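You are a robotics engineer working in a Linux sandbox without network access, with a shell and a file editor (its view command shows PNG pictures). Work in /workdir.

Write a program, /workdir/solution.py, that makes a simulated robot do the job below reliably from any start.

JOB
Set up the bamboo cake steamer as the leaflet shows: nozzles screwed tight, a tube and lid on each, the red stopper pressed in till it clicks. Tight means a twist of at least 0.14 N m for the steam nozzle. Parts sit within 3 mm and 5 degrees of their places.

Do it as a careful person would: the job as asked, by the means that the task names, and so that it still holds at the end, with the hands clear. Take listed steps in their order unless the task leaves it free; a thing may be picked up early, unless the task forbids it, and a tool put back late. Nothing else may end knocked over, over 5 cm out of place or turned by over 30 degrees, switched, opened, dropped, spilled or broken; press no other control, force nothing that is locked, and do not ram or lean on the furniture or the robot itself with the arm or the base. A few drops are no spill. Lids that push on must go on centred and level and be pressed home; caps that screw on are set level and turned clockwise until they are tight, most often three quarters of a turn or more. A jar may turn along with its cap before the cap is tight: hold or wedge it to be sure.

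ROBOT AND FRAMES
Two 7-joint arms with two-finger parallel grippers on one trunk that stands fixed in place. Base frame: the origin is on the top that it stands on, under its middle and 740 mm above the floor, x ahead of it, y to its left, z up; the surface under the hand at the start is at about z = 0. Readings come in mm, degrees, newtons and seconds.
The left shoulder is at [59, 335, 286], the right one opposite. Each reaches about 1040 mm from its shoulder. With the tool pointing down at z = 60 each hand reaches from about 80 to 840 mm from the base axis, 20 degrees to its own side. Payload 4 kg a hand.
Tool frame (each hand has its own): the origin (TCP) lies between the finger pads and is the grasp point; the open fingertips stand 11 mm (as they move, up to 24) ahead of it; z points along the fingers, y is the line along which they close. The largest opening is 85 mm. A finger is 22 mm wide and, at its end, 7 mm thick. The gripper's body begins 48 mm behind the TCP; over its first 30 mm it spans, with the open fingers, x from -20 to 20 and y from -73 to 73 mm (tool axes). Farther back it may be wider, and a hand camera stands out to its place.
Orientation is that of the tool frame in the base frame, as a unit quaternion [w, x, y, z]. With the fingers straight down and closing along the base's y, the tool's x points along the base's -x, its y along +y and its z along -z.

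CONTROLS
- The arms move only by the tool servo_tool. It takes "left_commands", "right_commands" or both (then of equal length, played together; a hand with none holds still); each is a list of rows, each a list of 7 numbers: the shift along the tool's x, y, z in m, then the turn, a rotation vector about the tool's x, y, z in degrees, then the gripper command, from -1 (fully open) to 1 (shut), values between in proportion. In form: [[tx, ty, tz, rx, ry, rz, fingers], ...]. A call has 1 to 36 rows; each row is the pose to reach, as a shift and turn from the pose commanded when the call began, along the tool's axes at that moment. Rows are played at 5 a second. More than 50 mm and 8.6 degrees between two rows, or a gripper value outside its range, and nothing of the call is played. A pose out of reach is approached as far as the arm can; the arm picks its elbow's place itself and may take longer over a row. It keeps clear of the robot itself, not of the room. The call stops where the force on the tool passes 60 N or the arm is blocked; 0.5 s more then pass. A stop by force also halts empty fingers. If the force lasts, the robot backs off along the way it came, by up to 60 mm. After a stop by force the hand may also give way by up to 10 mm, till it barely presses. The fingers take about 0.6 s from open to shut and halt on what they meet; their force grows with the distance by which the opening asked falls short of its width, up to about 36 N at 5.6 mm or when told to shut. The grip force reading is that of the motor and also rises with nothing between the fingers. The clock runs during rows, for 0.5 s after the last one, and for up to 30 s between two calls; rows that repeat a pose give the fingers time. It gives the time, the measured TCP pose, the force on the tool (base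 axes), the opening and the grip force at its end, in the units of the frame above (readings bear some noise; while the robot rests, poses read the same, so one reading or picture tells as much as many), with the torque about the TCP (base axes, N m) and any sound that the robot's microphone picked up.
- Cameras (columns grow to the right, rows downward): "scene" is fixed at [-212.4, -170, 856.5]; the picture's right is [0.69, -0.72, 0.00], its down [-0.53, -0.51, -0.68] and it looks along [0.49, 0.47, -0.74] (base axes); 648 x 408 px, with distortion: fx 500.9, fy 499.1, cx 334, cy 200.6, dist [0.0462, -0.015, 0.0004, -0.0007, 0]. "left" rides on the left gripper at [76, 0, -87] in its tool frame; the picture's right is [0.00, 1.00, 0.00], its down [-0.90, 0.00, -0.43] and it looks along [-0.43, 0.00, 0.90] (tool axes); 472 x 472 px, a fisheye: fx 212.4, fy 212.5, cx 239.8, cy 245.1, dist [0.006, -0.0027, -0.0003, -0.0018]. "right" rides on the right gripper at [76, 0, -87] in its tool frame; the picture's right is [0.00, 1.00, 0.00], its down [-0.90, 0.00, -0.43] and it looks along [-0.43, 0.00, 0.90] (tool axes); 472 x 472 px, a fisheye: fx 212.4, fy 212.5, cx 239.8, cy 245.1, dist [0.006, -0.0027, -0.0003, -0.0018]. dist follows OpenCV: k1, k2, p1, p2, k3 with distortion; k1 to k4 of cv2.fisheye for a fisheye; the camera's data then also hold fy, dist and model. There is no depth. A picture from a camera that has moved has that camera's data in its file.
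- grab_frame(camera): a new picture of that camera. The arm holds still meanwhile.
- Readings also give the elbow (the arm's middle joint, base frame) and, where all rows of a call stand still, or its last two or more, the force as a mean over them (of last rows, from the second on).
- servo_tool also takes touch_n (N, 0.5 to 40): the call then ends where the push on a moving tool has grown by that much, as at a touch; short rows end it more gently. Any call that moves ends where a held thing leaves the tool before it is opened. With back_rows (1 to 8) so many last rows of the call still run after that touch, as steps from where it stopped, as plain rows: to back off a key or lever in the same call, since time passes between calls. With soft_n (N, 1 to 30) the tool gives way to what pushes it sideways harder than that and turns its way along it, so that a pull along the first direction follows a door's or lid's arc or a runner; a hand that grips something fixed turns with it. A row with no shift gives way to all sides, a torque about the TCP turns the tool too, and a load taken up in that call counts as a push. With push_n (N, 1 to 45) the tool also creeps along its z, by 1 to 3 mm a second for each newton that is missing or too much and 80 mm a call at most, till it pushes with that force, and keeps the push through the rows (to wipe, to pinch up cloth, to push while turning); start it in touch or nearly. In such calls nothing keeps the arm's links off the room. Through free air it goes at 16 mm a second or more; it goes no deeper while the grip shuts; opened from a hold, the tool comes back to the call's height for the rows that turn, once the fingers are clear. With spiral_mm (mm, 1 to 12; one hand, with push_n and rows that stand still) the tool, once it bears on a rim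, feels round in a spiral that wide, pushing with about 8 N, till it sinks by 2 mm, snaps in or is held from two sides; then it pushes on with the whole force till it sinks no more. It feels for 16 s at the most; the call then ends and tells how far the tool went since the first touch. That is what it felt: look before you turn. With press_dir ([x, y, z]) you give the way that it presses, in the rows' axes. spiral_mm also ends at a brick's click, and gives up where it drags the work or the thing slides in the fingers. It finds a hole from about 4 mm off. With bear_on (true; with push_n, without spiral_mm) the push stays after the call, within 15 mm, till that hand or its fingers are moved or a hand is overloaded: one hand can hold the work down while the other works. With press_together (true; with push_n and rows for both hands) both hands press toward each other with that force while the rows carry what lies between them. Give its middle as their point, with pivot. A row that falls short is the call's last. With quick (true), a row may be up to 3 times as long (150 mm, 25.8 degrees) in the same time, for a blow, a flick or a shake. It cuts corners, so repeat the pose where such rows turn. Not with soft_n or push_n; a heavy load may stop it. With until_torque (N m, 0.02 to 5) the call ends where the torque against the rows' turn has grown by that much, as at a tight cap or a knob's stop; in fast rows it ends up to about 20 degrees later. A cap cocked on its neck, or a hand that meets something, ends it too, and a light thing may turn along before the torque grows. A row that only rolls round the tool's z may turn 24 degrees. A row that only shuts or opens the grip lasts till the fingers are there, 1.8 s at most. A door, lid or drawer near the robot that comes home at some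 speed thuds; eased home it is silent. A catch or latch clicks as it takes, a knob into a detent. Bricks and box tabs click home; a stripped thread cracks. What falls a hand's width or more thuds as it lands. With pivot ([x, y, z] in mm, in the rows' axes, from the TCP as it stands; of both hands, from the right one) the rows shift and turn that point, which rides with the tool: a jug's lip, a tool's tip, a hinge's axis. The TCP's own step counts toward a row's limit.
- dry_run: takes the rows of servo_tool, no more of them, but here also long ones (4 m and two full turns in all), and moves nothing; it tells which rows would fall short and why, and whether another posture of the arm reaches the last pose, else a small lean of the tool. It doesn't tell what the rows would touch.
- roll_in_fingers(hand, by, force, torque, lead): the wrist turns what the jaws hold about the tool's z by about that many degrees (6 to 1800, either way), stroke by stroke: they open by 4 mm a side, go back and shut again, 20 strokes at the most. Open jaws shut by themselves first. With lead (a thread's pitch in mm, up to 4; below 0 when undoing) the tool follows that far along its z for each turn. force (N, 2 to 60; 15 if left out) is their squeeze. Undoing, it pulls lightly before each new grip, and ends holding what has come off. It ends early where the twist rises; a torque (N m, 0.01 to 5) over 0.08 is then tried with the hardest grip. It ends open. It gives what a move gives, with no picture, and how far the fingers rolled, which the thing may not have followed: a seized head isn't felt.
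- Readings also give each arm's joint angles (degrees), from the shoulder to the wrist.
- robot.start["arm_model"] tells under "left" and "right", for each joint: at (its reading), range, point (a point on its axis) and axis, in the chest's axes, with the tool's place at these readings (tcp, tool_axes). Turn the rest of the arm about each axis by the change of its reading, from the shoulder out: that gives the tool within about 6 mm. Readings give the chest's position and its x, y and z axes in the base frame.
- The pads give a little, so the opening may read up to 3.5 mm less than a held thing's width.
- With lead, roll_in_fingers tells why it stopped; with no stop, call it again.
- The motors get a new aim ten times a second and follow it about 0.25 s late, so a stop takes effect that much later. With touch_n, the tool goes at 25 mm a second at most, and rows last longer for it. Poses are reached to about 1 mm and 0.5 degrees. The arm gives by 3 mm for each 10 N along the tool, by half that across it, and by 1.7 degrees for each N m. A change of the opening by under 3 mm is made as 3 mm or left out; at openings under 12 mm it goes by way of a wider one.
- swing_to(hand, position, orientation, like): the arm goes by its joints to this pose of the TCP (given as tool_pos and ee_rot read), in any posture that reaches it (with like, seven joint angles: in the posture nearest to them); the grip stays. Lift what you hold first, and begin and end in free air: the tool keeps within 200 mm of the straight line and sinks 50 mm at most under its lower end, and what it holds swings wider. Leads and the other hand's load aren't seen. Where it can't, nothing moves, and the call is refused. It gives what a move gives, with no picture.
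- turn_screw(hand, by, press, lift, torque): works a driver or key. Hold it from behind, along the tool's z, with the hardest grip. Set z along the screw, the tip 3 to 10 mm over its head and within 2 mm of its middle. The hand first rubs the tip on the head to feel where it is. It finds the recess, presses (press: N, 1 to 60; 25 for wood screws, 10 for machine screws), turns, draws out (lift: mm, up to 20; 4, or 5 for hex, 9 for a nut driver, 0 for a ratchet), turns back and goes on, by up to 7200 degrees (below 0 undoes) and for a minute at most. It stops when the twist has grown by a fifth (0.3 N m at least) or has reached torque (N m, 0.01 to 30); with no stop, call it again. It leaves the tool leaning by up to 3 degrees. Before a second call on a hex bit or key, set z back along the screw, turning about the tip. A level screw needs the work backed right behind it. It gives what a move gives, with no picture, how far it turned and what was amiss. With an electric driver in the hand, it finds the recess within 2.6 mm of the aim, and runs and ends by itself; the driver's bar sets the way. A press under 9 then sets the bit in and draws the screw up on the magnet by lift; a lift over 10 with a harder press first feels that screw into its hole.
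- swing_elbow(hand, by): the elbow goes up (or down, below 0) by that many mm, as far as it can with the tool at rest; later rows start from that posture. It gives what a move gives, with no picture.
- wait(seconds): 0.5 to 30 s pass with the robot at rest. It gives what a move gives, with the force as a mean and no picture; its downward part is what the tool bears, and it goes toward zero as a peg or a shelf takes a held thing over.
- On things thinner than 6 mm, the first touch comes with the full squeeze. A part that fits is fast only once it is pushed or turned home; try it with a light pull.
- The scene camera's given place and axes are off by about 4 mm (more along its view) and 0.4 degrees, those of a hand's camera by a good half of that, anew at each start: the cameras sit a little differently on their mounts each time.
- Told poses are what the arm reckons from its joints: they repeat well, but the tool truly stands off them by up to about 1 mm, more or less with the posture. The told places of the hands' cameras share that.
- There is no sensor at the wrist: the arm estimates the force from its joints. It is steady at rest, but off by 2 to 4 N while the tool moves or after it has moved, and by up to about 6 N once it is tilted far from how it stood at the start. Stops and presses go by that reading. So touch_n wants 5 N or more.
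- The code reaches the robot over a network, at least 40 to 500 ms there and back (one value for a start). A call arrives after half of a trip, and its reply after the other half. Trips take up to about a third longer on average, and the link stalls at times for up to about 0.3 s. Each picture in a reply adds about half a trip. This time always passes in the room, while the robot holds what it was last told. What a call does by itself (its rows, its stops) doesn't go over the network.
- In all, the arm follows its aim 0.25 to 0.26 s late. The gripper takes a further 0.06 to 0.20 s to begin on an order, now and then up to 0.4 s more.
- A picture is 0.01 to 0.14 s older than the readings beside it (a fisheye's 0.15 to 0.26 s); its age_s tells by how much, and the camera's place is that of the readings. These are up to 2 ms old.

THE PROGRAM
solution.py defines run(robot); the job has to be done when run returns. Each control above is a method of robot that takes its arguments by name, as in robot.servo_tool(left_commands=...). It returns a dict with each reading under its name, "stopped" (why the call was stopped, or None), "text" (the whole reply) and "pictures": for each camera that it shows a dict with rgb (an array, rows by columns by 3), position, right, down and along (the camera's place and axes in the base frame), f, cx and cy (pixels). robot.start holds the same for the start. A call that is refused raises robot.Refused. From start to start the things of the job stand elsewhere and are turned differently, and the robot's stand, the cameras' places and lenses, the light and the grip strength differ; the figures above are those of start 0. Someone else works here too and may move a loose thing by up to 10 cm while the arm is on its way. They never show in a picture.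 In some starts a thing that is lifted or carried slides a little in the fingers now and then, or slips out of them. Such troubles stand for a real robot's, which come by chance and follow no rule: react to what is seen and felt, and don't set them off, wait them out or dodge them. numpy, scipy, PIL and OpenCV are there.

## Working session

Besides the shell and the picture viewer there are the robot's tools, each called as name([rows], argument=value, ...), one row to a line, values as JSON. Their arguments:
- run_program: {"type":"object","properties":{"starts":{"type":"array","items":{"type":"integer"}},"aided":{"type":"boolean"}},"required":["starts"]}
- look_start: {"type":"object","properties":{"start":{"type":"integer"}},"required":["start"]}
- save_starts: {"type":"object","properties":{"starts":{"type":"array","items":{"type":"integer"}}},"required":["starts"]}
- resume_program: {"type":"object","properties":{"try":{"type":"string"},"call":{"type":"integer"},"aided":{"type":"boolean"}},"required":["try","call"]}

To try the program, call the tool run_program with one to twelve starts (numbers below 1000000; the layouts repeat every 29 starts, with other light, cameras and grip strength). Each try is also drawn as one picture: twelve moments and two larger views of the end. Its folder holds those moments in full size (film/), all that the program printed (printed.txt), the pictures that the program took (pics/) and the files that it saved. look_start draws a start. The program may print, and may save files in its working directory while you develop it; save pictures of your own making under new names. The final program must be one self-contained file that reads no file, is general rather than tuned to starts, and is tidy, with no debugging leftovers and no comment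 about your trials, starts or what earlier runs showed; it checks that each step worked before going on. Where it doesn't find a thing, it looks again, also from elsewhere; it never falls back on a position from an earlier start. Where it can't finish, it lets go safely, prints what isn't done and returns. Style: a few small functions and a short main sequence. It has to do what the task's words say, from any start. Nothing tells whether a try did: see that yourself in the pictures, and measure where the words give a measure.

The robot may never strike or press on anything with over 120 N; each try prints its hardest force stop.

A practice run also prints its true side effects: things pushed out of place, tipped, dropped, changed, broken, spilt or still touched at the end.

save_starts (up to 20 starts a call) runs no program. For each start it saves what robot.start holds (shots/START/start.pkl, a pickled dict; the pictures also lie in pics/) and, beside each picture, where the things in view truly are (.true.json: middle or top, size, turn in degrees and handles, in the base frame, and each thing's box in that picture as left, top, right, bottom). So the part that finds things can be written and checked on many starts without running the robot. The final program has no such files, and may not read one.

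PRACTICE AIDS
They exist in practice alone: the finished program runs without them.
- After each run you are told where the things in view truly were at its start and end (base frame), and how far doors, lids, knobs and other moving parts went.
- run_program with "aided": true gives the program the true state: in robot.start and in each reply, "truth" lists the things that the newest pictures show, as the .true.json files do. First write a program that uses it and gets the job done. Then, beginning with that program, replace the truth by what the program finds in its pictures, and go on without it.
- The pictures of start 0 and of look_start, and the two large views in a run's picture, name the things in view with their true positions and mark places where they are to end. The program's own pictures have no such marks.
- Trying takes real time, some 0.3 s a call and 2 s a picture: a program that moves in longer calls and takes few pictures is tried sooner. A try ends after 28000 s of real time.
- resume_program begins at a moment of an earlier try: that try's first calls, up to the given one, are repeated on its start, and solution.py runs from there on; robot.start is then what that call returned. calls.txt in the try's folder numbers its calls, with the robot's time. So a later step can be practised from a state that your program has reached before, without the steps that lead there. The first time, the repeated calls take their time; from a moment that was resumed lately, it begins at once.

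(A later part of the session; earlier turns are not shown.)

View /workdir/runs/012_start24/film.png

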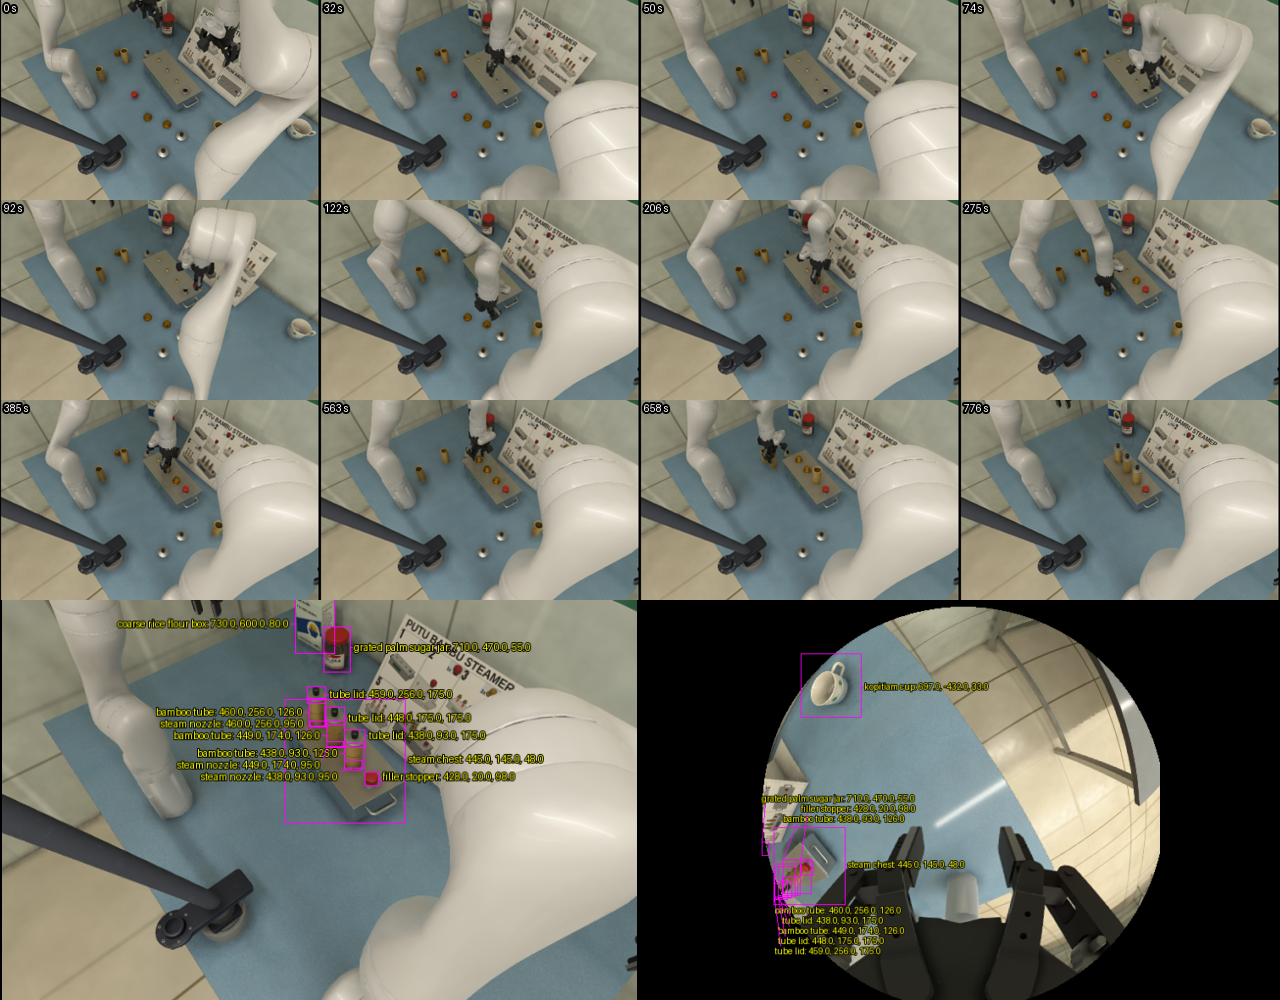

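```bash
cd /workdir; ls runs/012_start24; for r in runs/012_*; do echo $r; grep -E "^==|^fit|^look_round|slide:|roll_in|snap|not seen|choose|push_" $r/printed.txt | cut -c1-330; done
```

```text
calls.txt
film
film.png
pics
printed.txt
solution.py
runs/012_start24
== stopper seat 0 clock 77.1 real 66
    choose: stopper [249.6 200.7  14.5] lean 0.0 right held lean 0 pose [249.6 200.7  36.  165.   -0. ] cpu 0.3
    slide: slid 0.1 values [0.1 5.9] q 0.99 held [  0.1  -0.  -35.8] 0 model [459.6 -10.7 129.3] true [461.0, -12.0, 129.0] tilt 0 z [115.0, 144.0] cpu 0.0
  #50 103.6 r servo_t right=6 push_=20 [ 427.3   21.1  136.2 -225.     0. ] F[-1.8 -1.9 19.3] Tz-0.05 o0.0 J[42 36 -2 88  2 55 90]  {'heard': 'snap'}
== nozzle seat 1 clock 107.1 real 97
    choose: nozzle [279.9 -27.1  13.5] lean 0.0 left held lean 0 pose [279.9 -27.1  31.    0.    0. ] cpu 0.3
    slide: slid 1.0 values [-1.  13.4] q 1.00 held [ -0.1   0.  -30.7] 0 model [414.2 133.6 127.5] true [414.0, 133.0, 127.0] tilt 0 z [113.0, 141.0] cpu 0.0
  #73 206.2 l roll_in by=1600 force=20 torqu=0.25 lead=1.5 [ 438.6   92.8  114.5 -239.9   -0.5] F[-1.   0.1  0.4] Tz0.00 o43.7 J[ -4  48 -61 101  48  62 165]  {'fingers rolled': 900.0, 'strokes': 6}
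fit nozzle 1 - it is not tight yet
== nozzle seat 1 clock 212.2 real 215
  #83 247.2 l roll_in by=1600 force=20 torqu=0.25 lead=1.5 [438.2  93.6 117.7 -80.5   0.6] F[ 1.2  0.6 -1.2] Tz0.01 o43.7 J[ 24  32 -12 102   9  47  40] the twist at the wrist rose to the torque asked for {'fingers rolled': 175.0, 'strokes': 4}
== nozzle seat 2 clock 250.8 real 255
    choose: nozzle [232.7  63.   13.5] lean 0.0 left held lean 0 pose [232.7  63.   31.  255.   -0. ] cpu 0.3
    slide: slid 2.2 values [-2.2 14.1] q 0.88 held [ -0.3  -0.  -31.3] 0 model [426.3 215.6 127.3] true [426.0, 216.0, 127.0] tilt 0 z [114.0, 141.0] cpu 0.0
fit nozzle 2 - it needs a new grip
== nozzle seat 2 clock 282.1 real 288
    choose: nozzle [318.6 176.7  13.5] lean 0.0 left held lean 0 pose [318.6 176.7  31.    0.    0. ] cpu 0.3
fit nozzle 2 - the nozzle is not in the fingers
== nozzle seat 2 clock 298.0 real 303
    choose: nozzle [335.3 194.1  13.5] lean 0.0 left held lean 0 pose [335.3 194.1  31.    0.    0. ] cpu 0.3
    slide: slid 0.4 values [-0.4 11.7] q 0.96 held [ -0.9  -0.  -31.2] 0 model [425.9 213.7 128.6] true [426.0, 213.0, 129.0] tilt 1 z [115.0, 142.0] cpu 0.0
  #133 385.1 l roll_in by=1600 force=20 torqu=0.25 lead=1.5 [ 449.3  174.4  114.2 -240.3    0.6] F[-0.1  0.4 -1. ] Tz-0.07 o42.4 J[-17  46 -63 107  49  58 174]  {'fingers rolled': 900.0, 'strokes': 6}
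fit nozzle 2 - it is not tight yet
== nozzle seat 2 clock 391.3 real 420
  #143 428.3 l roll_in by=1600 force=20 torqu=0.25 lead=1.5 [449.4 174.6 118.1 -71.4  -0.1] F[-1.1  1.9  0.3] Tz0.00 o44.5 J[ 10  30 -16 107  11  44  39] the twist at the wrist rose to the torque asked for {'fingers rolled': 184.0, 'strokes': 4}
== nozzle seat 3 clock 432.1 real 462
    choose: nozzle [354.8 508.   13.5] lean 0.0 left held lean 0 pose [354.8 508.   31.  300.    0. ] cpu 0.2
    slide: slid 1.6 values [-1.6 12.7] q 0.73 held [  0.   -0.  -30.1] 0 model [459.3 301.6 128.6] true [459.0, 302.0, 129.0] tilt 1 z [115.0, 142.0] cpu 0.0
  #163 519.7 l roll_in by=1600 force=20 torqu=0.25 lead=1.5 [ 460.3  255.6  115.6 -225.5    0.5] F[-0.2  0.6  1. ] Tz-0.06 o43.7 J[-29  44 -61 109  47  56 171]  {'fingers rolled': 870.0, 'strokes': 6}
fit nozzle 3 - it is not tight yet
== nozzle seat 3 clock 525.8 real 583
  #173 562.8 l roll_in by=1600 force=20 torqu=0.25 lead=1.5 [460.4 256.3 117.6 -90.8   0.5] F[0.1 0.  0.3] Tz0.02 o44.5 J[ -3  29 -20 109  14  44  67] the twist at the wrist rose to the torque asked for {'fingers rolled': 211.0, 'strokes': 4}
== tube seat 1 clock 566.4 real 627
    choose: tube [ 421.  -195.5   40.1] lean 0.0 left held lean 0 pose [ 421.  -195.5   72.   240.    -0. ] cpu 0.3
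    slide: slid 1.7 values [1.7 9.4] q 0.73 held [ -0.7   0.  -71.1] 0 model [439.1 139.4 171.6] true [439.0, 140.0, 167.0] tilt 1 z [127.0, 207.0] cpu 0.0
fit tube 1 - it needs a new grip
== tube seat 1 clock 598.5 real 664
    choose: tube [320. 150.  40.] lean 0.0 left held lean 0 pose [320. 150.  72. 345.   0.] cpu 0.4
    slide: slid 0.8 values [-0.8  3.5] q 0.63 held [  0.1  -0.  -72.1] 0 model [392.5  93.4 170.8] true [393.0, 93.0, 171.0] tilt 1 z [131.0, 211.0] cpu 0.0
== tube seat 2 clock 619.3 real 688
    choose: tube [191.7 404.4  40.1] lean 0.0 left held lean -20 pose [195.2 406.4  74.4  30.   20. ] cpu 0.2
fit tube 2 - it needs a new grip
== tube seat 2 clock 640.5 real 711
    choose: tube [318.6 301.   40.1] lean 0.0 left held lean 0 pose [318.6 301.   72.  345.    0. ] cpu 0.3
fit tube 2 - the tube is not as it was seen
== tube seat 2 clock 648.3 real 720
    choose: tube [370.7 374.   40. ] lean 0.0 left held lean 0 pose [370.7 374.   72.  300.    0. ] cpu 0.2
    slide: slid 0.5 values [0.5 3.2] q 0.81 held [ -0.5  -0.  -71.4] 0 model [448.6 220.5 170.8] true [449.0, 220.0, 171.0] tilt 1 z [130.0, 211.0] cpu 0.0
== tube seat 3 clock 670.4 real 748
    choose: tube [362.  432.8  40.1] lean 0.0 left held lean 0 pose [362.  432.8  72.  315.    0. ] cpu 0.2
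    slide: slid 0.6 values [-0.6  3.3] q 0.80 held [  0.6  -0.  -72.2] 0 model [446.8 300.7 170.6] true [447.0, 300.0, 170.0] tilt 1 z [130.0, 211.0] cpu 0.0
== lid seat 1 clock 693.3 real 774
    choose: lid [ 178.  -115.4   17. ] lean 0.0 left held lean 0 pose [ 178.  -115.4   41.5  225.    -0. ] cpu 0.3
    slide: slid 0.1 values [0.1 6.3] q 0.65 held [ -0.3  -0.  -41.1] 0 model [425.3 136.  207.3] true [425.0, 136.0, 207.0] tilt 0 z [190.0, 225.0] cpu 0.0
== lid seat 2 clock 718.4 real 801
    choose: lid [ 290.8 -109.    17. ] lean 0.0 left held lean 0 pose [ 290.8 -109.    41.5  255.    -0. ] cpu 0.4
    slide: slid 0.4 values [0.4 5.8] q 0.67 held [ -0.2   0.  -41.6] 0 model [426.5 213.4 207. ] true [427.0, 213.0, 207.0] tilt 1 z [190.0, 224.0] cpu 0.0
== lid seat 3 clock 741.4 real 826
    choose: lid [484.9 391.4  17. ] lean 0.0 left held lean 0 pose [484.9 391.4  41.5  75.    0. ] cpu 0.2
    slide: slid 0.8 values [-0.8  7.2] q 0.80 held [ -0.5   0.  -41.3] 0 model [413.8 256.9 206.3] true [413.0, 257.0, 207.0] tilt 0 z [189.0, 224.0] cpu 0.0
runs/012_start3
== stopper seat 0 clock 76.1 real 66
    choose: stopper [ 474.5 -200.6   14.5] lean 0.0 right held lean 0 pose [ 474.5 -200.6   36.   120.    -0. ] cpu 0.3
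    slide: slid 0.1 values [-0.1  5.7] q 1.00 held [  0.5   0.  -35.6] 0 model [ 419.3 -114.2  129.4] true [420.0, -114.0, 129.0] tilt 0 z [115.0, 144.0] cpu 0.0
  #50 100.2 r servo_t right=6 push_=20 [ 387.4  -82.4  136.  -224.7    0.2] F[-6.7 -1.6 18.3] Tz-0.02 o0.0 J[ 28  27 -12 108   8  46  91]  {'heard': 'snap'}
== nozzle seat 1 clock 103.7 real 96
    choose: nozzle [  73.3 -141.2   13.5] lean 0.0 left held lean 0 pose [  73.3 -141.2   31.   270.    -0. ] cpu 0.3
    slide: slid 1.7 values [-1.7 12.3] q 0.79 held [ -0.   -0.  -30.9] 0 model [348.5  22.4 127.5] true [348.0, 22.0, 128.0] tilt 1 z [114.0, 141.0] cpu 0.0
  #73 202.2 l roll_in by=1600 force=20 torqu=0.25 lead=1.5 [ 381.2   -8.6  115.3 -255.2   -0.5] F[ 1.5 -0.3 -0.8] Tz-0.06 o44.6 J[ 12  50 -61  97  49  64 167]  {'fingers rolled': 930.0, 'strokes': 6}
fit nozzle 1 - it is not tight yet
== nozzle seat 1 clock 208.0 real 203
  #84 242.9 l roll_in by=1600 force=20 torqu=0.25 lead=1.5 [381.2  -7.8 117.5 -96.1   0.1] F[ 2.3 -0.2 -0.7] Tz0.16 o43.6 J[ 36  35 -15  98  11  49  40] the twist at the wrist rose to the torque asked for {'fingers rolled': 152.0, 'strokes': 4}
== nozzle seat 2 clock 246.7 real 244
    choose: nozzle [ 226.9 -123.2   13.5] lean 0.0 left held lean 0 pose [ 226.9 -123.2   31.   225.    -0. ] cpu 0.3
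    slide: slid 2.0 values [-2.  12.4] q 1.00 held [  0.1   0.  -30.8] 0 model [373.  119.9 128.1] true [373.0, 120.0, 128.0] tilt 0 z [115.0, 142.0] cpu 0.0
  #104 332.5 l roll_in by=1600 force=20 torqu=0.25 lead=1.5 [ 373.    73.1  114.7 -254.6    0.2] F[ 1.4  0.6 -1.2] Tz0.16 o43.6 J[ -1  46 -66 110  51  60 167]  {'fingers rolled': 900.0, 'strokes': 6}
fit nozzle 2 - it is not tight yet
== nozzle seat 2 clock 338.0 real 358
  #115 375.6 l roll_in by=1600 force=20 torqu=0.25 lead=1.5 [372.5  73.6 117.4 -72.3  -0.3] F[ 0.9 -1.2 -0.8] Tz0.00 o43.6 J[ 29  28 -14 110  10  42  24] the twist at the wrist rose to the torque asked for {'fingers rolled': 179.0, 'strokes': 4}
== nozzle seat 3 clock 378.8 real 401
    choose: nozzle [206.1 158.3  13.5] lean 0.0 left held lean -10 pose [208.2 157.7  32.6 345.   10. ] cpu 0.3
    slide: slid 2.3 values [-2.3 14.2] q 0.72 held [  3.5   0.  -32.7] -10 model [332.  188.7 128.5] true [331.0, 189.0, 128.0] tilt 0 z [115.0, 142.0] cpu 0.0
  #135 464.9 l roll_in by=1600 force=20 torqu=0.25 lead=1.5 [ 363.7  155.8  113.7 -255.    -0.3] F[ 2.  -2.2 -1.5] Tz0.12 o43.6 J[-16  44 -71 119  53  57 171]  {'fingers rolled': 930.0, 'strokes': 6}
fit nozzle 3 - it is not tight yet
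== nozzle seat 3 clock 470.2 real 520
  #146 505.6 l roll_in by=1600 force=20 torqu=0.25 lead=1.5 [364.3 155.4 117.5 -93.8  -0.2] F[ 0.4  0.3 -1. ] Tz0.02 o43.9 J[  8  25 -29 119  18  40  46] the twist at the wrist rose to the torque asked for {'fingers rolled': 141.0, 'strokes': 4}
== tube seat 1 clock 509.1 real 566
    choose: tube [ 250.2 -335.2   40.1] lean 0.0 left held lean 10 pose [ 250.7 -333.2   73.6  255.   -10. ] cpu 0.2
    slide: slid 0.1 values [-0.1  2.5] q 0.55 held [-10.9  -0.  -73. ] 10 model [360.8  32.3 171. ] true [361.0, 31.0, 172.0] tilt 0 z [132.0, 212.0] cpu 0.0
== tube seat 2 clock 531.9 real 593
    choose: tube [221.5 297.   40.1] lean 0.0 right held lean 0 pose [221.5 297.   72.   75.    0. ] cpu 0.2
fit tube 2 - the tube is not in the fingers
== tube seat 2 clock 554.4 real 614
    choose: tube [441.1 305.   40.1] lean 0.0 left held lean 0 pose [441.1 305.   72.   45.    0. ] cpu 0.2
    slide: slid 2.2 values [2.2 7.4] q 0.47 held [ -0.2  -0.  -71.9] 0 model [340.6 106.4 170.1] true [340.0, 107.0, 164.0] tilt 1 z [124.0, 205.0] cpu 0.0
fit tube 2 - it needs a new grip
== tube seat 2 clock 593.1 real 658
    choose: tube [495. 100.  40.] lean 0.0 left held lean 0 pose [495. 100.  72.   0.   0.] cpu 0.3
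    slide: slid 0.5 values [-0.5  2.3] q 0.66 held [ -0.1   0.  -71.7] 0 model [340.9 107.1 170.1] true [340.0, 107.0, 170.0] tilt 0 z [130.0, 210.0] cpu 0.0
== tube seat 3 clock 614.2 real 685
    choose: tube [280.8 330.7  21. ] lean 90.0 left held lean 40 pose [297.6 359.9  32.7  60.   50. ] cpu 0.1
fit tube 3 - it needs a new grip
== tube seat 3 clock 648.5 real 722
    choose: tube [471.4 277.3  40.1] lean 0.0 left held lean 0 pose [471.4 277.3  72.  240.   -0. ] cpu 0.3
    slide: slid 0.5 values [-0.5  2.2] q 0.73 held [  0.1  -0.  -72.2] 0 model [387.  196.2 170.7] true [387.0, 195.0, 171.0] tilt 0 z [131.0, 211.0] cpu 0.0
== lid seat 1 clock 668.7 real 751
    choose: lid [125.  -46.3  17. ] lean 0.0 left held lean 0 pose [125.  -46.3  41.5 315.    0. ] cpu 0.4
    slide: slid 1.6 values [1.6 5.7] q 0.61 held [  0.2  -0.  -41.5] 0 model [337.5  -7.  205.7] true [338.0, -7.0, 206.0] tilt 0 z [189.0, 223.0] cpu 0.0
== lid seat 2 clock 691.7 real 778
    choose: lid [220.2  -1.5  17. ] lean 0.0 left held lean 0 pose [220.2  -1.5  41.5 345.    0. ] cpu 0.4
    slide: slid 1.2 values [1.2 4.8] q 0.81 held [ -0.3  -0.  -40.9] 0 model [328.7  75.8 205.7] true [329.0, 75.0, 206.0] tilt 1 z [188.0, 223.0] cpu 0.0
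== lid seat 3 clock 711.2 real 800
    choose: lid [130.8  38.4  17. ] lean 0.0 left held lean 0 pose [130.8  38.4  41.5   0.    0. ] cpu 0.4
    slide: slid 0.5 values [-0.5  5. ] q 0.87 held [ -0.2   0.  -41.9] 0 model [319.9 157.4 206. ] true [319.0, 156.0, 207.0] tilt 0 z [189.0, 224.0] cpu 0.0
```

```bash
cd /workdir; f=runs/012_start24/printed.txt; a=$(grep -n "== nozzle seat 1" $f | head -1 | cut -d: -f1); b=$(grep -n "== nozzle seat 3" $f | head -1 | cut -d: -f1); sed -n "${a},${b}p" $f | cut -c1-250 | sed 's/stopped in row . (\(left\|right\) hand): the force on the tool changed.*/TOUCH/'
```

```text
== nozzle seat 1 clock 107.1 real 97
    choose: nozzle [279.9 -27.1  13.5] lean 0.0 left held lean 0 pose [279.9 -27.1  31.    0.    0. ] cpu 0.3
  #55 112.4 r servo_t right=20 [ 389.  -311.2  258.2   40.9   -0.3] F[-0.1  0.5  1.4] Tz-0.08 o54.1 J[ 21   6  20 110  -3  64  41]  
  #56 116.1 r servo_t right=15 [ 363.3 -540.8  300.8  -35.    -0.3] F[1.3 0.7 1.4] Tz-0.15 o54.1 J[ 4 11 46 99 -8 74 10]  
  #57 117.1 r swing_e by=100 [ 363.3 -541.1  300.8  -35.    -0.3] F[1.5 0.6 1.5] Tz-0.19 o54.1 J[ 4 11 46 99 -8 74 10]  {'right hand out of reach, approached as far as the arm can': 'row 1'}
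  #58 121.6 l servo_t left_=19 [279.8 -27.3 115.   -0.1  -0. ] F[-0.2 -0.6  0.1] Tz0.04 o50.4 J[ 60  29   3 108  -2  43 -56]  
  #60 pic left
    find_parts: [('nozzle', 233, 63), ('lid', 289, -111)] cpu 0.1
    sight nozzle at [279.9 -27.1  13.5] score 0.61 q 0.89 -> [-0.7  2.8  0. ] (0.0, 5) true [279.0, -25.0, 14.0] tilt 0 z [0.0, 27.0]
  #61 127.5 l servo_t left_=3 touch=9 [279.3 -24.3  30.4  -0.1   0.1] F[-0.7  0.6  1.2] Tz0.01 o50.4 J[ 60  39   2 112  -3  29 -55]  
  #62 129.1 l servo_t left_=1 [279.1 -24.4  30.7  -0.1  -0.3] F[-0.7  0.8  0.1] Tz-0.01 o29.1 J[ 60  39   3 112  -3  30 -56]  
  #63 132.9 l servo_t left_=15 [414.4 133.6 144.6 -59.8   0. ] F[-0.3 -0.1 -0.4] Tz0.07 o28.3 J[ 20  26 -12 108   7  47  24]  
  #65 pic left
    sight stud at [436.6  93.9  87. ] score 1.00 q 1.00 -> [1.2 0.7 0. ] (0.0, -27) 
    slide: slid 1.0 values [-1.  13.4] q 1.00 held [ -0.1   0.  -30.7] 0 model [414.2 133.6 127.5] true [414.0, 133.0, 127.0] tilt 0 z [113.0, 141.0] cpu 0.0
  #66 135.5 l servo_t left_=2 [437.9  93.8 130.6 -59.8  -0.1] F[-0.2  0.  -1.1] Tz-0.03 o28.3 J[ 24  31 -12 101   8  48  21]  
  #67 136.4 l servo_t left_=1 [437.8  95.5 129.5 -60.3  -0.1] F[-0.5 -0.1 -1.5] Tz0.04 o28.3 J[ 23  31 -12 102   8  48  21]  
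  #68 138.0 l servo_t left_=1 touch=7 [438.1  93.5 116.8 -59.9   0.1] F[-0.9 -0.3  0.6] Tz-0.03 o28.1 J[ 24  32 -12 102   9  46  20] TOUCH
    insert: True cpu 0.1
  #69 139.4 l servo_t left_=1 [437.5  94.  116.7 -59.9   0.1] F[-1.  -0.4  0.3] Tz-0.09 o50.7 J[ 24  32 -12 102   9  46  20]  
  #70 140.3 l servo_t left_=1 [437.8  94.2 147.  -59.9   0.1] F[ 0.1  1.1 -0.6] Tz0.08 o50.7 J[ 23  29 -12 100   8  51  21]  
  #71 141.6 l servo_t left_=3 [438.   94.7 147.9 -59.9   0.1] F[ 0.3  1.1 -0.9] Tz0.15 o50.7 J[ 23  29 -12 100   8  51  21]  
  #72 143.5 l servo_t left_=1 touch=9 [437.4  94.8 117.6 -59.9   0. ] F[ 0.7 -0.1  0.3] Tz0.12 o50.7 J[ 23  32 -12 102   8  47  21]  
  #73 206.2 l roll_in by=1600 force=20 torqu=0.25 lead=1.5 [ 438.6   92.8  114.5 -239.9   -0.5] F[-1.   0.1  0.4] Tz0.00 o43.7 J[ -4  48 -61 101  48  62 165]  {'fingers rolled': 900.0, 'strokes': 6}
  #74 207.6 l servo_t left_=1 [ 438.6   92.9  114.4 -239.8   -0.4] F[-0.7  0.7 -0.2] Tz0.02 o50.4 J[ -4  48 -61 101  48  62 166]  
  #75 208.9 l servo_t left_=2 [ 438.3   92.3  174.7 -239.9   -0.3] F[-0.1  0.1 -0.1] Tz-0.08 o50.4 J[ -7  45 -67  96  44  70 169]  
fit nozzle 1 - it is not tight yet
  #76 209.9 l servo_t left_=1 [ 438.3   92.4  174.4 -239.9   -0.3] F[ 0.   0.  -0.1] Tz-0.08 o60.3 J[ -7  45 -67  96  44  70 169]  
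  #77 211.0 l servo_t left_=2 [ 438.1   93.   260.3 -239.9   -0.2] F[ 0.  -0.9  0.5] Tz-0.04 o60.3 J[-10  43 -79  87  43  85 170]  
  #79 pic left
    find_parts: [('lid', 181, -113), ('lid', 485, 392)] cpu 0.1
== nozzle seat 1 clock 212.2 real 215
  #80 216.7 l servo_t left_=17 [ 438.5   95.3  148.6 -135.1    0.4] F[ 0.1  1.6 -1.7] Tz-0.11 o50.4 J[  3  37 -46 100  31  57  75]  
  #81 218.5 l swing_e by=100 [ 438.4   95.1  148.3 -135.2    0.3] F[-0.8  1.5 -1.4] Tz-0.05 o50.4 J[ 18  30 -20 100  13  52  91]  {'left hand out of reach, approached as far as the arm can': 'row 1'}
  #82 220.4 l servo_t left_=1 touch=9 [ 437.3   94.8  117.3 -134.7    0.3] F[ 1.2  0.5 -0.3] Tz0.06 o50.4 J[ 19  33 -19 102  15  48  89]  
  #83 247.2 l roll_in by=1600 force=20 torqu=0.25 lead=1.5 [438.2  93.6 117.7 -80.5   0.6] F[ 1.2  0.6 -1.2] Tz0.01 o43.7 J[ 24  32 -12 102   9  47  40] the twist at the wrist rose to the torque asked for {'fingers rolled': 175.0, 'strokes': 4}
  #84 248.5 l servo_t left_=1 [438.2  93.6 117.7 -80.5   0.6] F[ 1.2  0.7 -1.1] Tz0.01 o50.4 J[ 24  32 -12 102   9  47  40]  
  #85 249.6 l servo_t left_=2 [438.4  94.  178.  -80.5   0.5] F[ 1.4 -0.5 -0.9] Tz0.06 o50.4 J[ 23  27 -14  97   8  57  41]  
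  #87 pic left
    sight nozzle at [437.8  94.6  95. ] score 0.98 q 0.95 -> [ 0.3 -2.   0. ] (0.0, 22) true [438.0, 93.0, 95.0] tilt 0 z [81.0, 108.0]
== nozzle seat 2 clock 250.8 real 255
    choose: nozzle [232.7  63.   13.5] lean 0.0 left held lean 0 pose [232.7  63.   31.  255.   -0. ] cpu 0.3
  #88 253.8 l servo_t left_=8 [ 231.9   61.9  115.1 -104.6    0.2] F[-0.9  1.2  0. ] Tz-0.05 o50.4 J[ 40  21 -22 125  14  36  33]  
  #90 pic left
    find_parts: [('lid', 289, -110), ('nozzle', 232, 62), ('lid', 181, -115)] cpu 0.1
    sight nozzle at [232.5  62.2  13.5] score 0.94 q 0.97 -> [-0.5 -0.8  0. ] (0.0, -22) true [233.0, 62.0, 14.0] tilt 0 z [0.0, 27.0]
  #91 259.6 l servo_t left_=3 touch=9 [ 232.2   61.1   31.  -105.1    0. ] F[-0.5 -0.1 -0.4] Tz0.07 o50.4 J[ 48  33 -13 130  23  18  25]  
  #92 261.0 l servo_t left_=1 [ 232.3   61.    31.3 -105.1    0. ] F[ 0.1  0.  -0.3] Tz0.00 o28.9 J[ 48  33 -13 130  23  19  25]  
  #93 263.7 l servo_t left_=10 [426.6 215.4 145.1 -59.7   0.1] F[ 1.   0.7 -1.2] Tz-0.09 o28.9 J[  9  23 -10 112   5  46  37]  
  #95 pic left
    sight stud at [448.3 175.9  87. ] score 1.00 q 0.99 -> [ 0.1 -0.2  0. ] (0.0, 24) 
    slide: slid 2.2 values [-2.2 14.1] q 0.88 held [ -0.3  -0.  -31.3] 0 model [426.3 215.6 127.3] true [426.0, 216.0, 127.0] tilt 0 z [114.0, 141.0] cpu 0.0
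  #96 266.4 l servo_t left_=2 [448.9 175.1 131.1 -60.3   0.1] F[ 0.2  1.2 -1.7] Tz-0.11 o28.9 J[ 16  28  -8 106   5  46  34]  
  #97 267.4 l servo_t left_=1 [448.5 175.6 131.3 -59.9  -0.1] F[ 0.9  0.2 -2.3] Tz0.07 o28.9 J[ 16  28  -8 107   5  46  33]  
  #98 268.7 l servo_t left_=1 touch=7 [448.3 175.9 125.  -59.9  -0.1] F[ 0.7  0.9 -0.1] Tz0.06 o28.9 J[ 16  28  -8 107   6  45  33] TOUCH
  #99 269.6 l servo_t left_=1 [447.8 175.1 146.  -59.9  -0.1] F[-0.6  1.  -2.6] Tz-0.06 o28.9 J[ 16  26  -8 106   5  48  33]  
    insert: False cpu 0.1
  #100 273.2 l servo_t left_=13 [320.7 176.   56.6  -0.3   0. ] F[ 1.5  1.6 -0.3] Tz0.05 o28.9 J[ 33  27   3 132  -4  21 -26]  
  #101 275.4 l servo_t left_=1 touch=6 [321.1 174.9  31.1   0.1  -0. ] F[-0.9 -0.1  1.5] Tz0.03 o28.9 J[ 32  32   2 133  -5  15 -26] TOUCH
  #102 276.8 l servo_t left_=1 [321.1 174.9  31.1   0.1  -0. ] F[-0.3 -0.1  0.6] Tz0.04 o51.2 J[ 32  32   2 133  -5  15 -26]  
  #103 277.9 l servo_t left_=2 [320.6 175.3 110.7   0.1   0. ] F[ 0.7  1.  -0.5] Tz0.03 o51.2 J[ 34  18   4 129  -3  32 -27]  
fit nozzle 2 - it needs a new grip
  #104 279.2 l servo_t left_=1 [320.6 175.2 110.9   0.1   0.2] F[ 1.4  1.  -1.3] Tz-0.03 o60.1 J[ 34  18   5 129  -2  33 -28]  
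  #105 280.9 l servo_t left_=4 [320.4 175.6 260.2   0.1  -0.2] F[ 0.3 -0.1  0.2] Tz0.13 o60.1 J[ 35   2   5 113   0  64 -30]  
  #107 pic left
    find_parts: [('nozzle', 319, 177), ('tube', 192, 404), ('tube', 420, -192), ('lid', 182, -116), ('lid', 486, 390), ('tube', 362, 437)] cpu 0.1
== nozzle seat 2 clock 282.1 real 288
    choose: nozzle [318.6 176.7  13.5] lean 0.0 left held lean 0 pose [318.6 176.7  31.    0.    0. ] cpu 0.3
  #108 285.0 l servo_t left_=6 [317.6 176.1 114.9   0.1   0.5] F[0.4 2.  0.2] Tz0.01 o51.2 J[ 33  18   4 129  -3  34 -28]  
  #110 pic left
    find_parts: [('lid', 182, -117)] cpu 0.1
    sight nozzle at [318.6 176.7  13.5] score 0.72 q 0.92 -> [ 0.8 -0.9 -0. ] (0.0, 11) true [320.0, 175.0, 14.0] tilt 0 z [0.0, 27.0]
  #111 291.0 l servo_t left_=3 touch=9 [320.1 176.3  30.4  -0.5  -0.2] F[1.2 0.  1. ] Tz-0.01 o51.2 J[ 32  32   2 134  -4  15 -26]  
  #112 292.8 l servo_t left_=1 [320.1 176.4  30.6  -0.5  -0.2] F[ 1.6 -0.2  1.1] Tz0.13 o28.9 J[ 32  32   2 134  -4  15 -26]  
  #113 294.1 l servo_t left_=14 [336.5 181.8 130.2  -9.2  -0.3] F[0.2 0.4 0. ] Tz-0.03 o0.0 J[ 30  16   2 126  -1  37 -18] stopped in row 4 (left hand): the held thing left the tool; the commanded pose is now the  
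fit nozzle 2 - the nozzle is not in the fingers
  #114 295.6 l servo_t left_=1 [336.4 181.8 130.   -9.2  -0.2] F[ 0.3  0.1 -0.2] Tz0.10 o60.3 J[ 30  17   2 126  -1  37 -18]  
  #115 296.8 l servo_t left_=3 [336.  182.  260.3  -9.1  -0.5] F[-1.2  2.2 -0.3] Tz0.09 o60.3 J[ 30   4   2 112   0  64 -19]  
  #117 pic left
    find_parts: [('nozzle', 335, 194), ('lid', 182, -115), ('tube', 421, -195), ('lid', 484, 390), ('tube', 363, 432), ('lid', 291, -108)] cpu 0.3
== nozzle seat 2 clock 298.0 real 303
    choose: nozzle [335.3 194.1  13.5] lean 0.0 left held lean 0 pose [335.3 194.1  31.    0.    0. ] cpu 0.3
  #118 301.1 l servo_t left_=6 [335.3 193.8 114.7   0.1   0.3] F[0.4 1.2 0.4] Tz-0.04 o51.2 J[ 28  18   2 128  -2  34 -24]  
  #120 pic left
    find_parts: [('tube', 362, 430), ('lid', 292, -108)] cpu 0.2
    sight nozzle at [335.3 194.1  13.5] score 0.81 q 0.87 -> [ 1.2 -0.6  0. ] (0.0, 3) true [337.0, 193.0, 14.0] tilt 0 z [0.0, 27.0]
  #121 307.1 l servo_t left_=3 touch=9 [336.5 194.4  31.    0.1  -0.3] F[1.2 0.8 1.7] Tz0.02 o51.2 J[ 27  32   1 133  -2  15 -24]  
  #122 308.5 l servo_t left_=1 [337.2 193.8  31.2   0.1  -0.3] F[0.7 1.8 2.8] Tz0.03 o28.1 J[ 27  32   1 132  -2  15 -24]  
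  #123 312.0 l servo_t left_=14 [426.5 213.  146.3 -60.3   0.2] F[ 0.6  0.1 -2. ] Tz0.04 o28.1 J[  9  23 -11 112   6  46  36]  
  #125 pic left
    sight stud at [448.5 175.7  87. ] score 1.00 q 0.99 -> [0.2 0.  0. ] (0.0, 28) 
    slide: slid 0.4 values [-0.4 11.7] q 0.96 held [ -0.9  -0.  -31.2] 0 model [425.9 213.7 128.6] true [426.0, 213.0, 129.0] tilt 1 z [115.0, 142.0] cpu 0.0
  #126 314.8 l servo_t left_=2 [448.6 174.9 130.9 -60.2   0. ] F[ 0.7  1.7 -1.4] Tz0.04 o28.1 J[ 14  28 -11 106   7  46  32]  
  #127 315.6 l servo_t left_=1 [450.2 175.1 130.5 -59.7  -0.1] F[ 1.3  1.3 -1.6] Tz0.06 o28.1 J[ 14  28 -11 106   7  46  32]  
  #128 317.2 l servo_t left_=1 touch=7 [449.2 174.6 117.  -60.   -0. ] F[ 2.   0.5 -1.4] Tz0.04 o28.1 J[ 14  30 -11 107   8  44  31] TOUCH
    insert: True cpu 0.1
  #129 318.5 l servo_t left_=1 [448.7 175.2 117.1 -60.   -0. ] F[2.  1.5 0.8] Tz-0.04 o50.4 J[ 14  29 -11 108   8  44  31]  
  #130 319.6 l servo_t left_=1 [449.  174.8 147.2 -60.   -0.1] F[ 0.4 -0.6 -0.1] Tz-0.10 o50.4 J[ 13  26 -11 105   7  49  32]  
  #131 320.9 l servo_t left_=3 [448.2 175.6 148.1 -60.   -0. ] F[ 0.3 -0.5  0.3] Tz0.00 o50.4 J[ 13  26 -11 105   7  49  32]  
  #132 322.8 l servo_t left_=1 touch=9 [449.  175.8 117.5 -60.1   0.1] F[0.7 0.6 2.7] Tz-0.03 o50.4 J[ 14  29 -11 107   8  44  31]  
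  #133 385.1 l roll_in by=1600 force=20 torqu=0.25 lead=1.5 [ 449.3  174.4  114.2 -240.3    0.6] F[-0.1  0.4 -1. ] Tz-0.07 o42.4 J[-17  46 -63 107  49  58 174]  {'fingers rolled': 900.0, 'strokes': 6}
  #134 386.6 l servo_t left_=1 [ 449.2  174.   114.3 -240.3    0.6] F[-0.6  0.1 -0.4] Tz-0.03 o50.4 J[-18  48 -65 107  50  60 172]  
  #135 387.6 l servo_t left_=2 [ 449.4  174.3  174.  -240.3    0.4] F[-0.2 -0.3 -0.1] Tz-0.01 o50.4 J[-23  50 -80 102  51  74 171]  
fit nozzle 2 - it is not tight yet
  #136 389.0 l servo_t left_=1 [ 449.4  173.9  174.  -240.3    0.2] F[-0.5 -0.4  0.4] Tz-0.02 o60.3 J[-23  50 -80 102  51  74 170]  
  #137 390.1 l servo_t left_=2 [ 448.4  174.6  260.4 -240.4    0.4] F[ 0.4 -0.3 -0.7] Tz0.00 o60.3 J[-24  50 -94  93  50  90 170]  
  #139 pic left
    find_parts: [('lid', 484, 392), ('lid', 180, -109)] cpu 0.1
== nozzle seat 2 clock 391.3 real 420
  #140 396.6 l servo_t left_=20 [ 449.6  175.7  148.1 -120.3    0.1] F[ 0.   0.1 -0.7] Tz0.00 o50.4 J[-15  38 -56 104  37  58  64]  
  #141 399.2 l swing_e by=100 [ 449.5  175.8  148.  -120.3    0.1] F[-0.6 -0.8 -1.1] Tz-0.07 o50.4 J[ 16  26  -8 106   4  49  94]  {'left hand out of reach, approached as far as the arm can': 'row 1'}
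  #142 401.0 l servo_t left_=1 touch=9 [ 449.1  175.9  117.7 -119.7    0.1] F[ 2.2  1.3 -1.1] Tz-0.02 o50.4 J[ 16  29  -7 108   5  44  93]  
  #143 428.3 l roll_in by=1600 force=20 torqu=0.25 lead=1.5 [449.4 174.6 118.1 -71.4  -0.1] F[-1.1  1.9  0.3] Tz0.00 o44.5 J[ 10  30 -16 107  11  44  39] the twist at the wrist rose to the torque asked for {'fingers rolled': 184.0, 'strokes': 4}
  #144 429.7 l servo_t left_=1 [449.4 174.6 118.1 -71.4  -0.1] F[-1.2  1.9  0.4] Tz0.01 o50.4 J[ 10  30 -16 107  11  44  39]  
  #145 430.9 l servo_t left_=2 [449.4 174.7 178.5 -71.   -0.2] F[ 0.5  0.5 -0.2] Tz-0.04 o50.4 J[  9  24 -18 103   9  54  41]  
  #147 pic left
    sight nozzle at [448.7 175.7  95. ] score 0.98 q 1.00 -> [ 0.4 -1.5  0. ] (0.0, -22) true [449.0, 174.0, 95.0] tilt 0 z [81.0, 108.0]
== nozzle seat 3 clock 432.1 real 462
```

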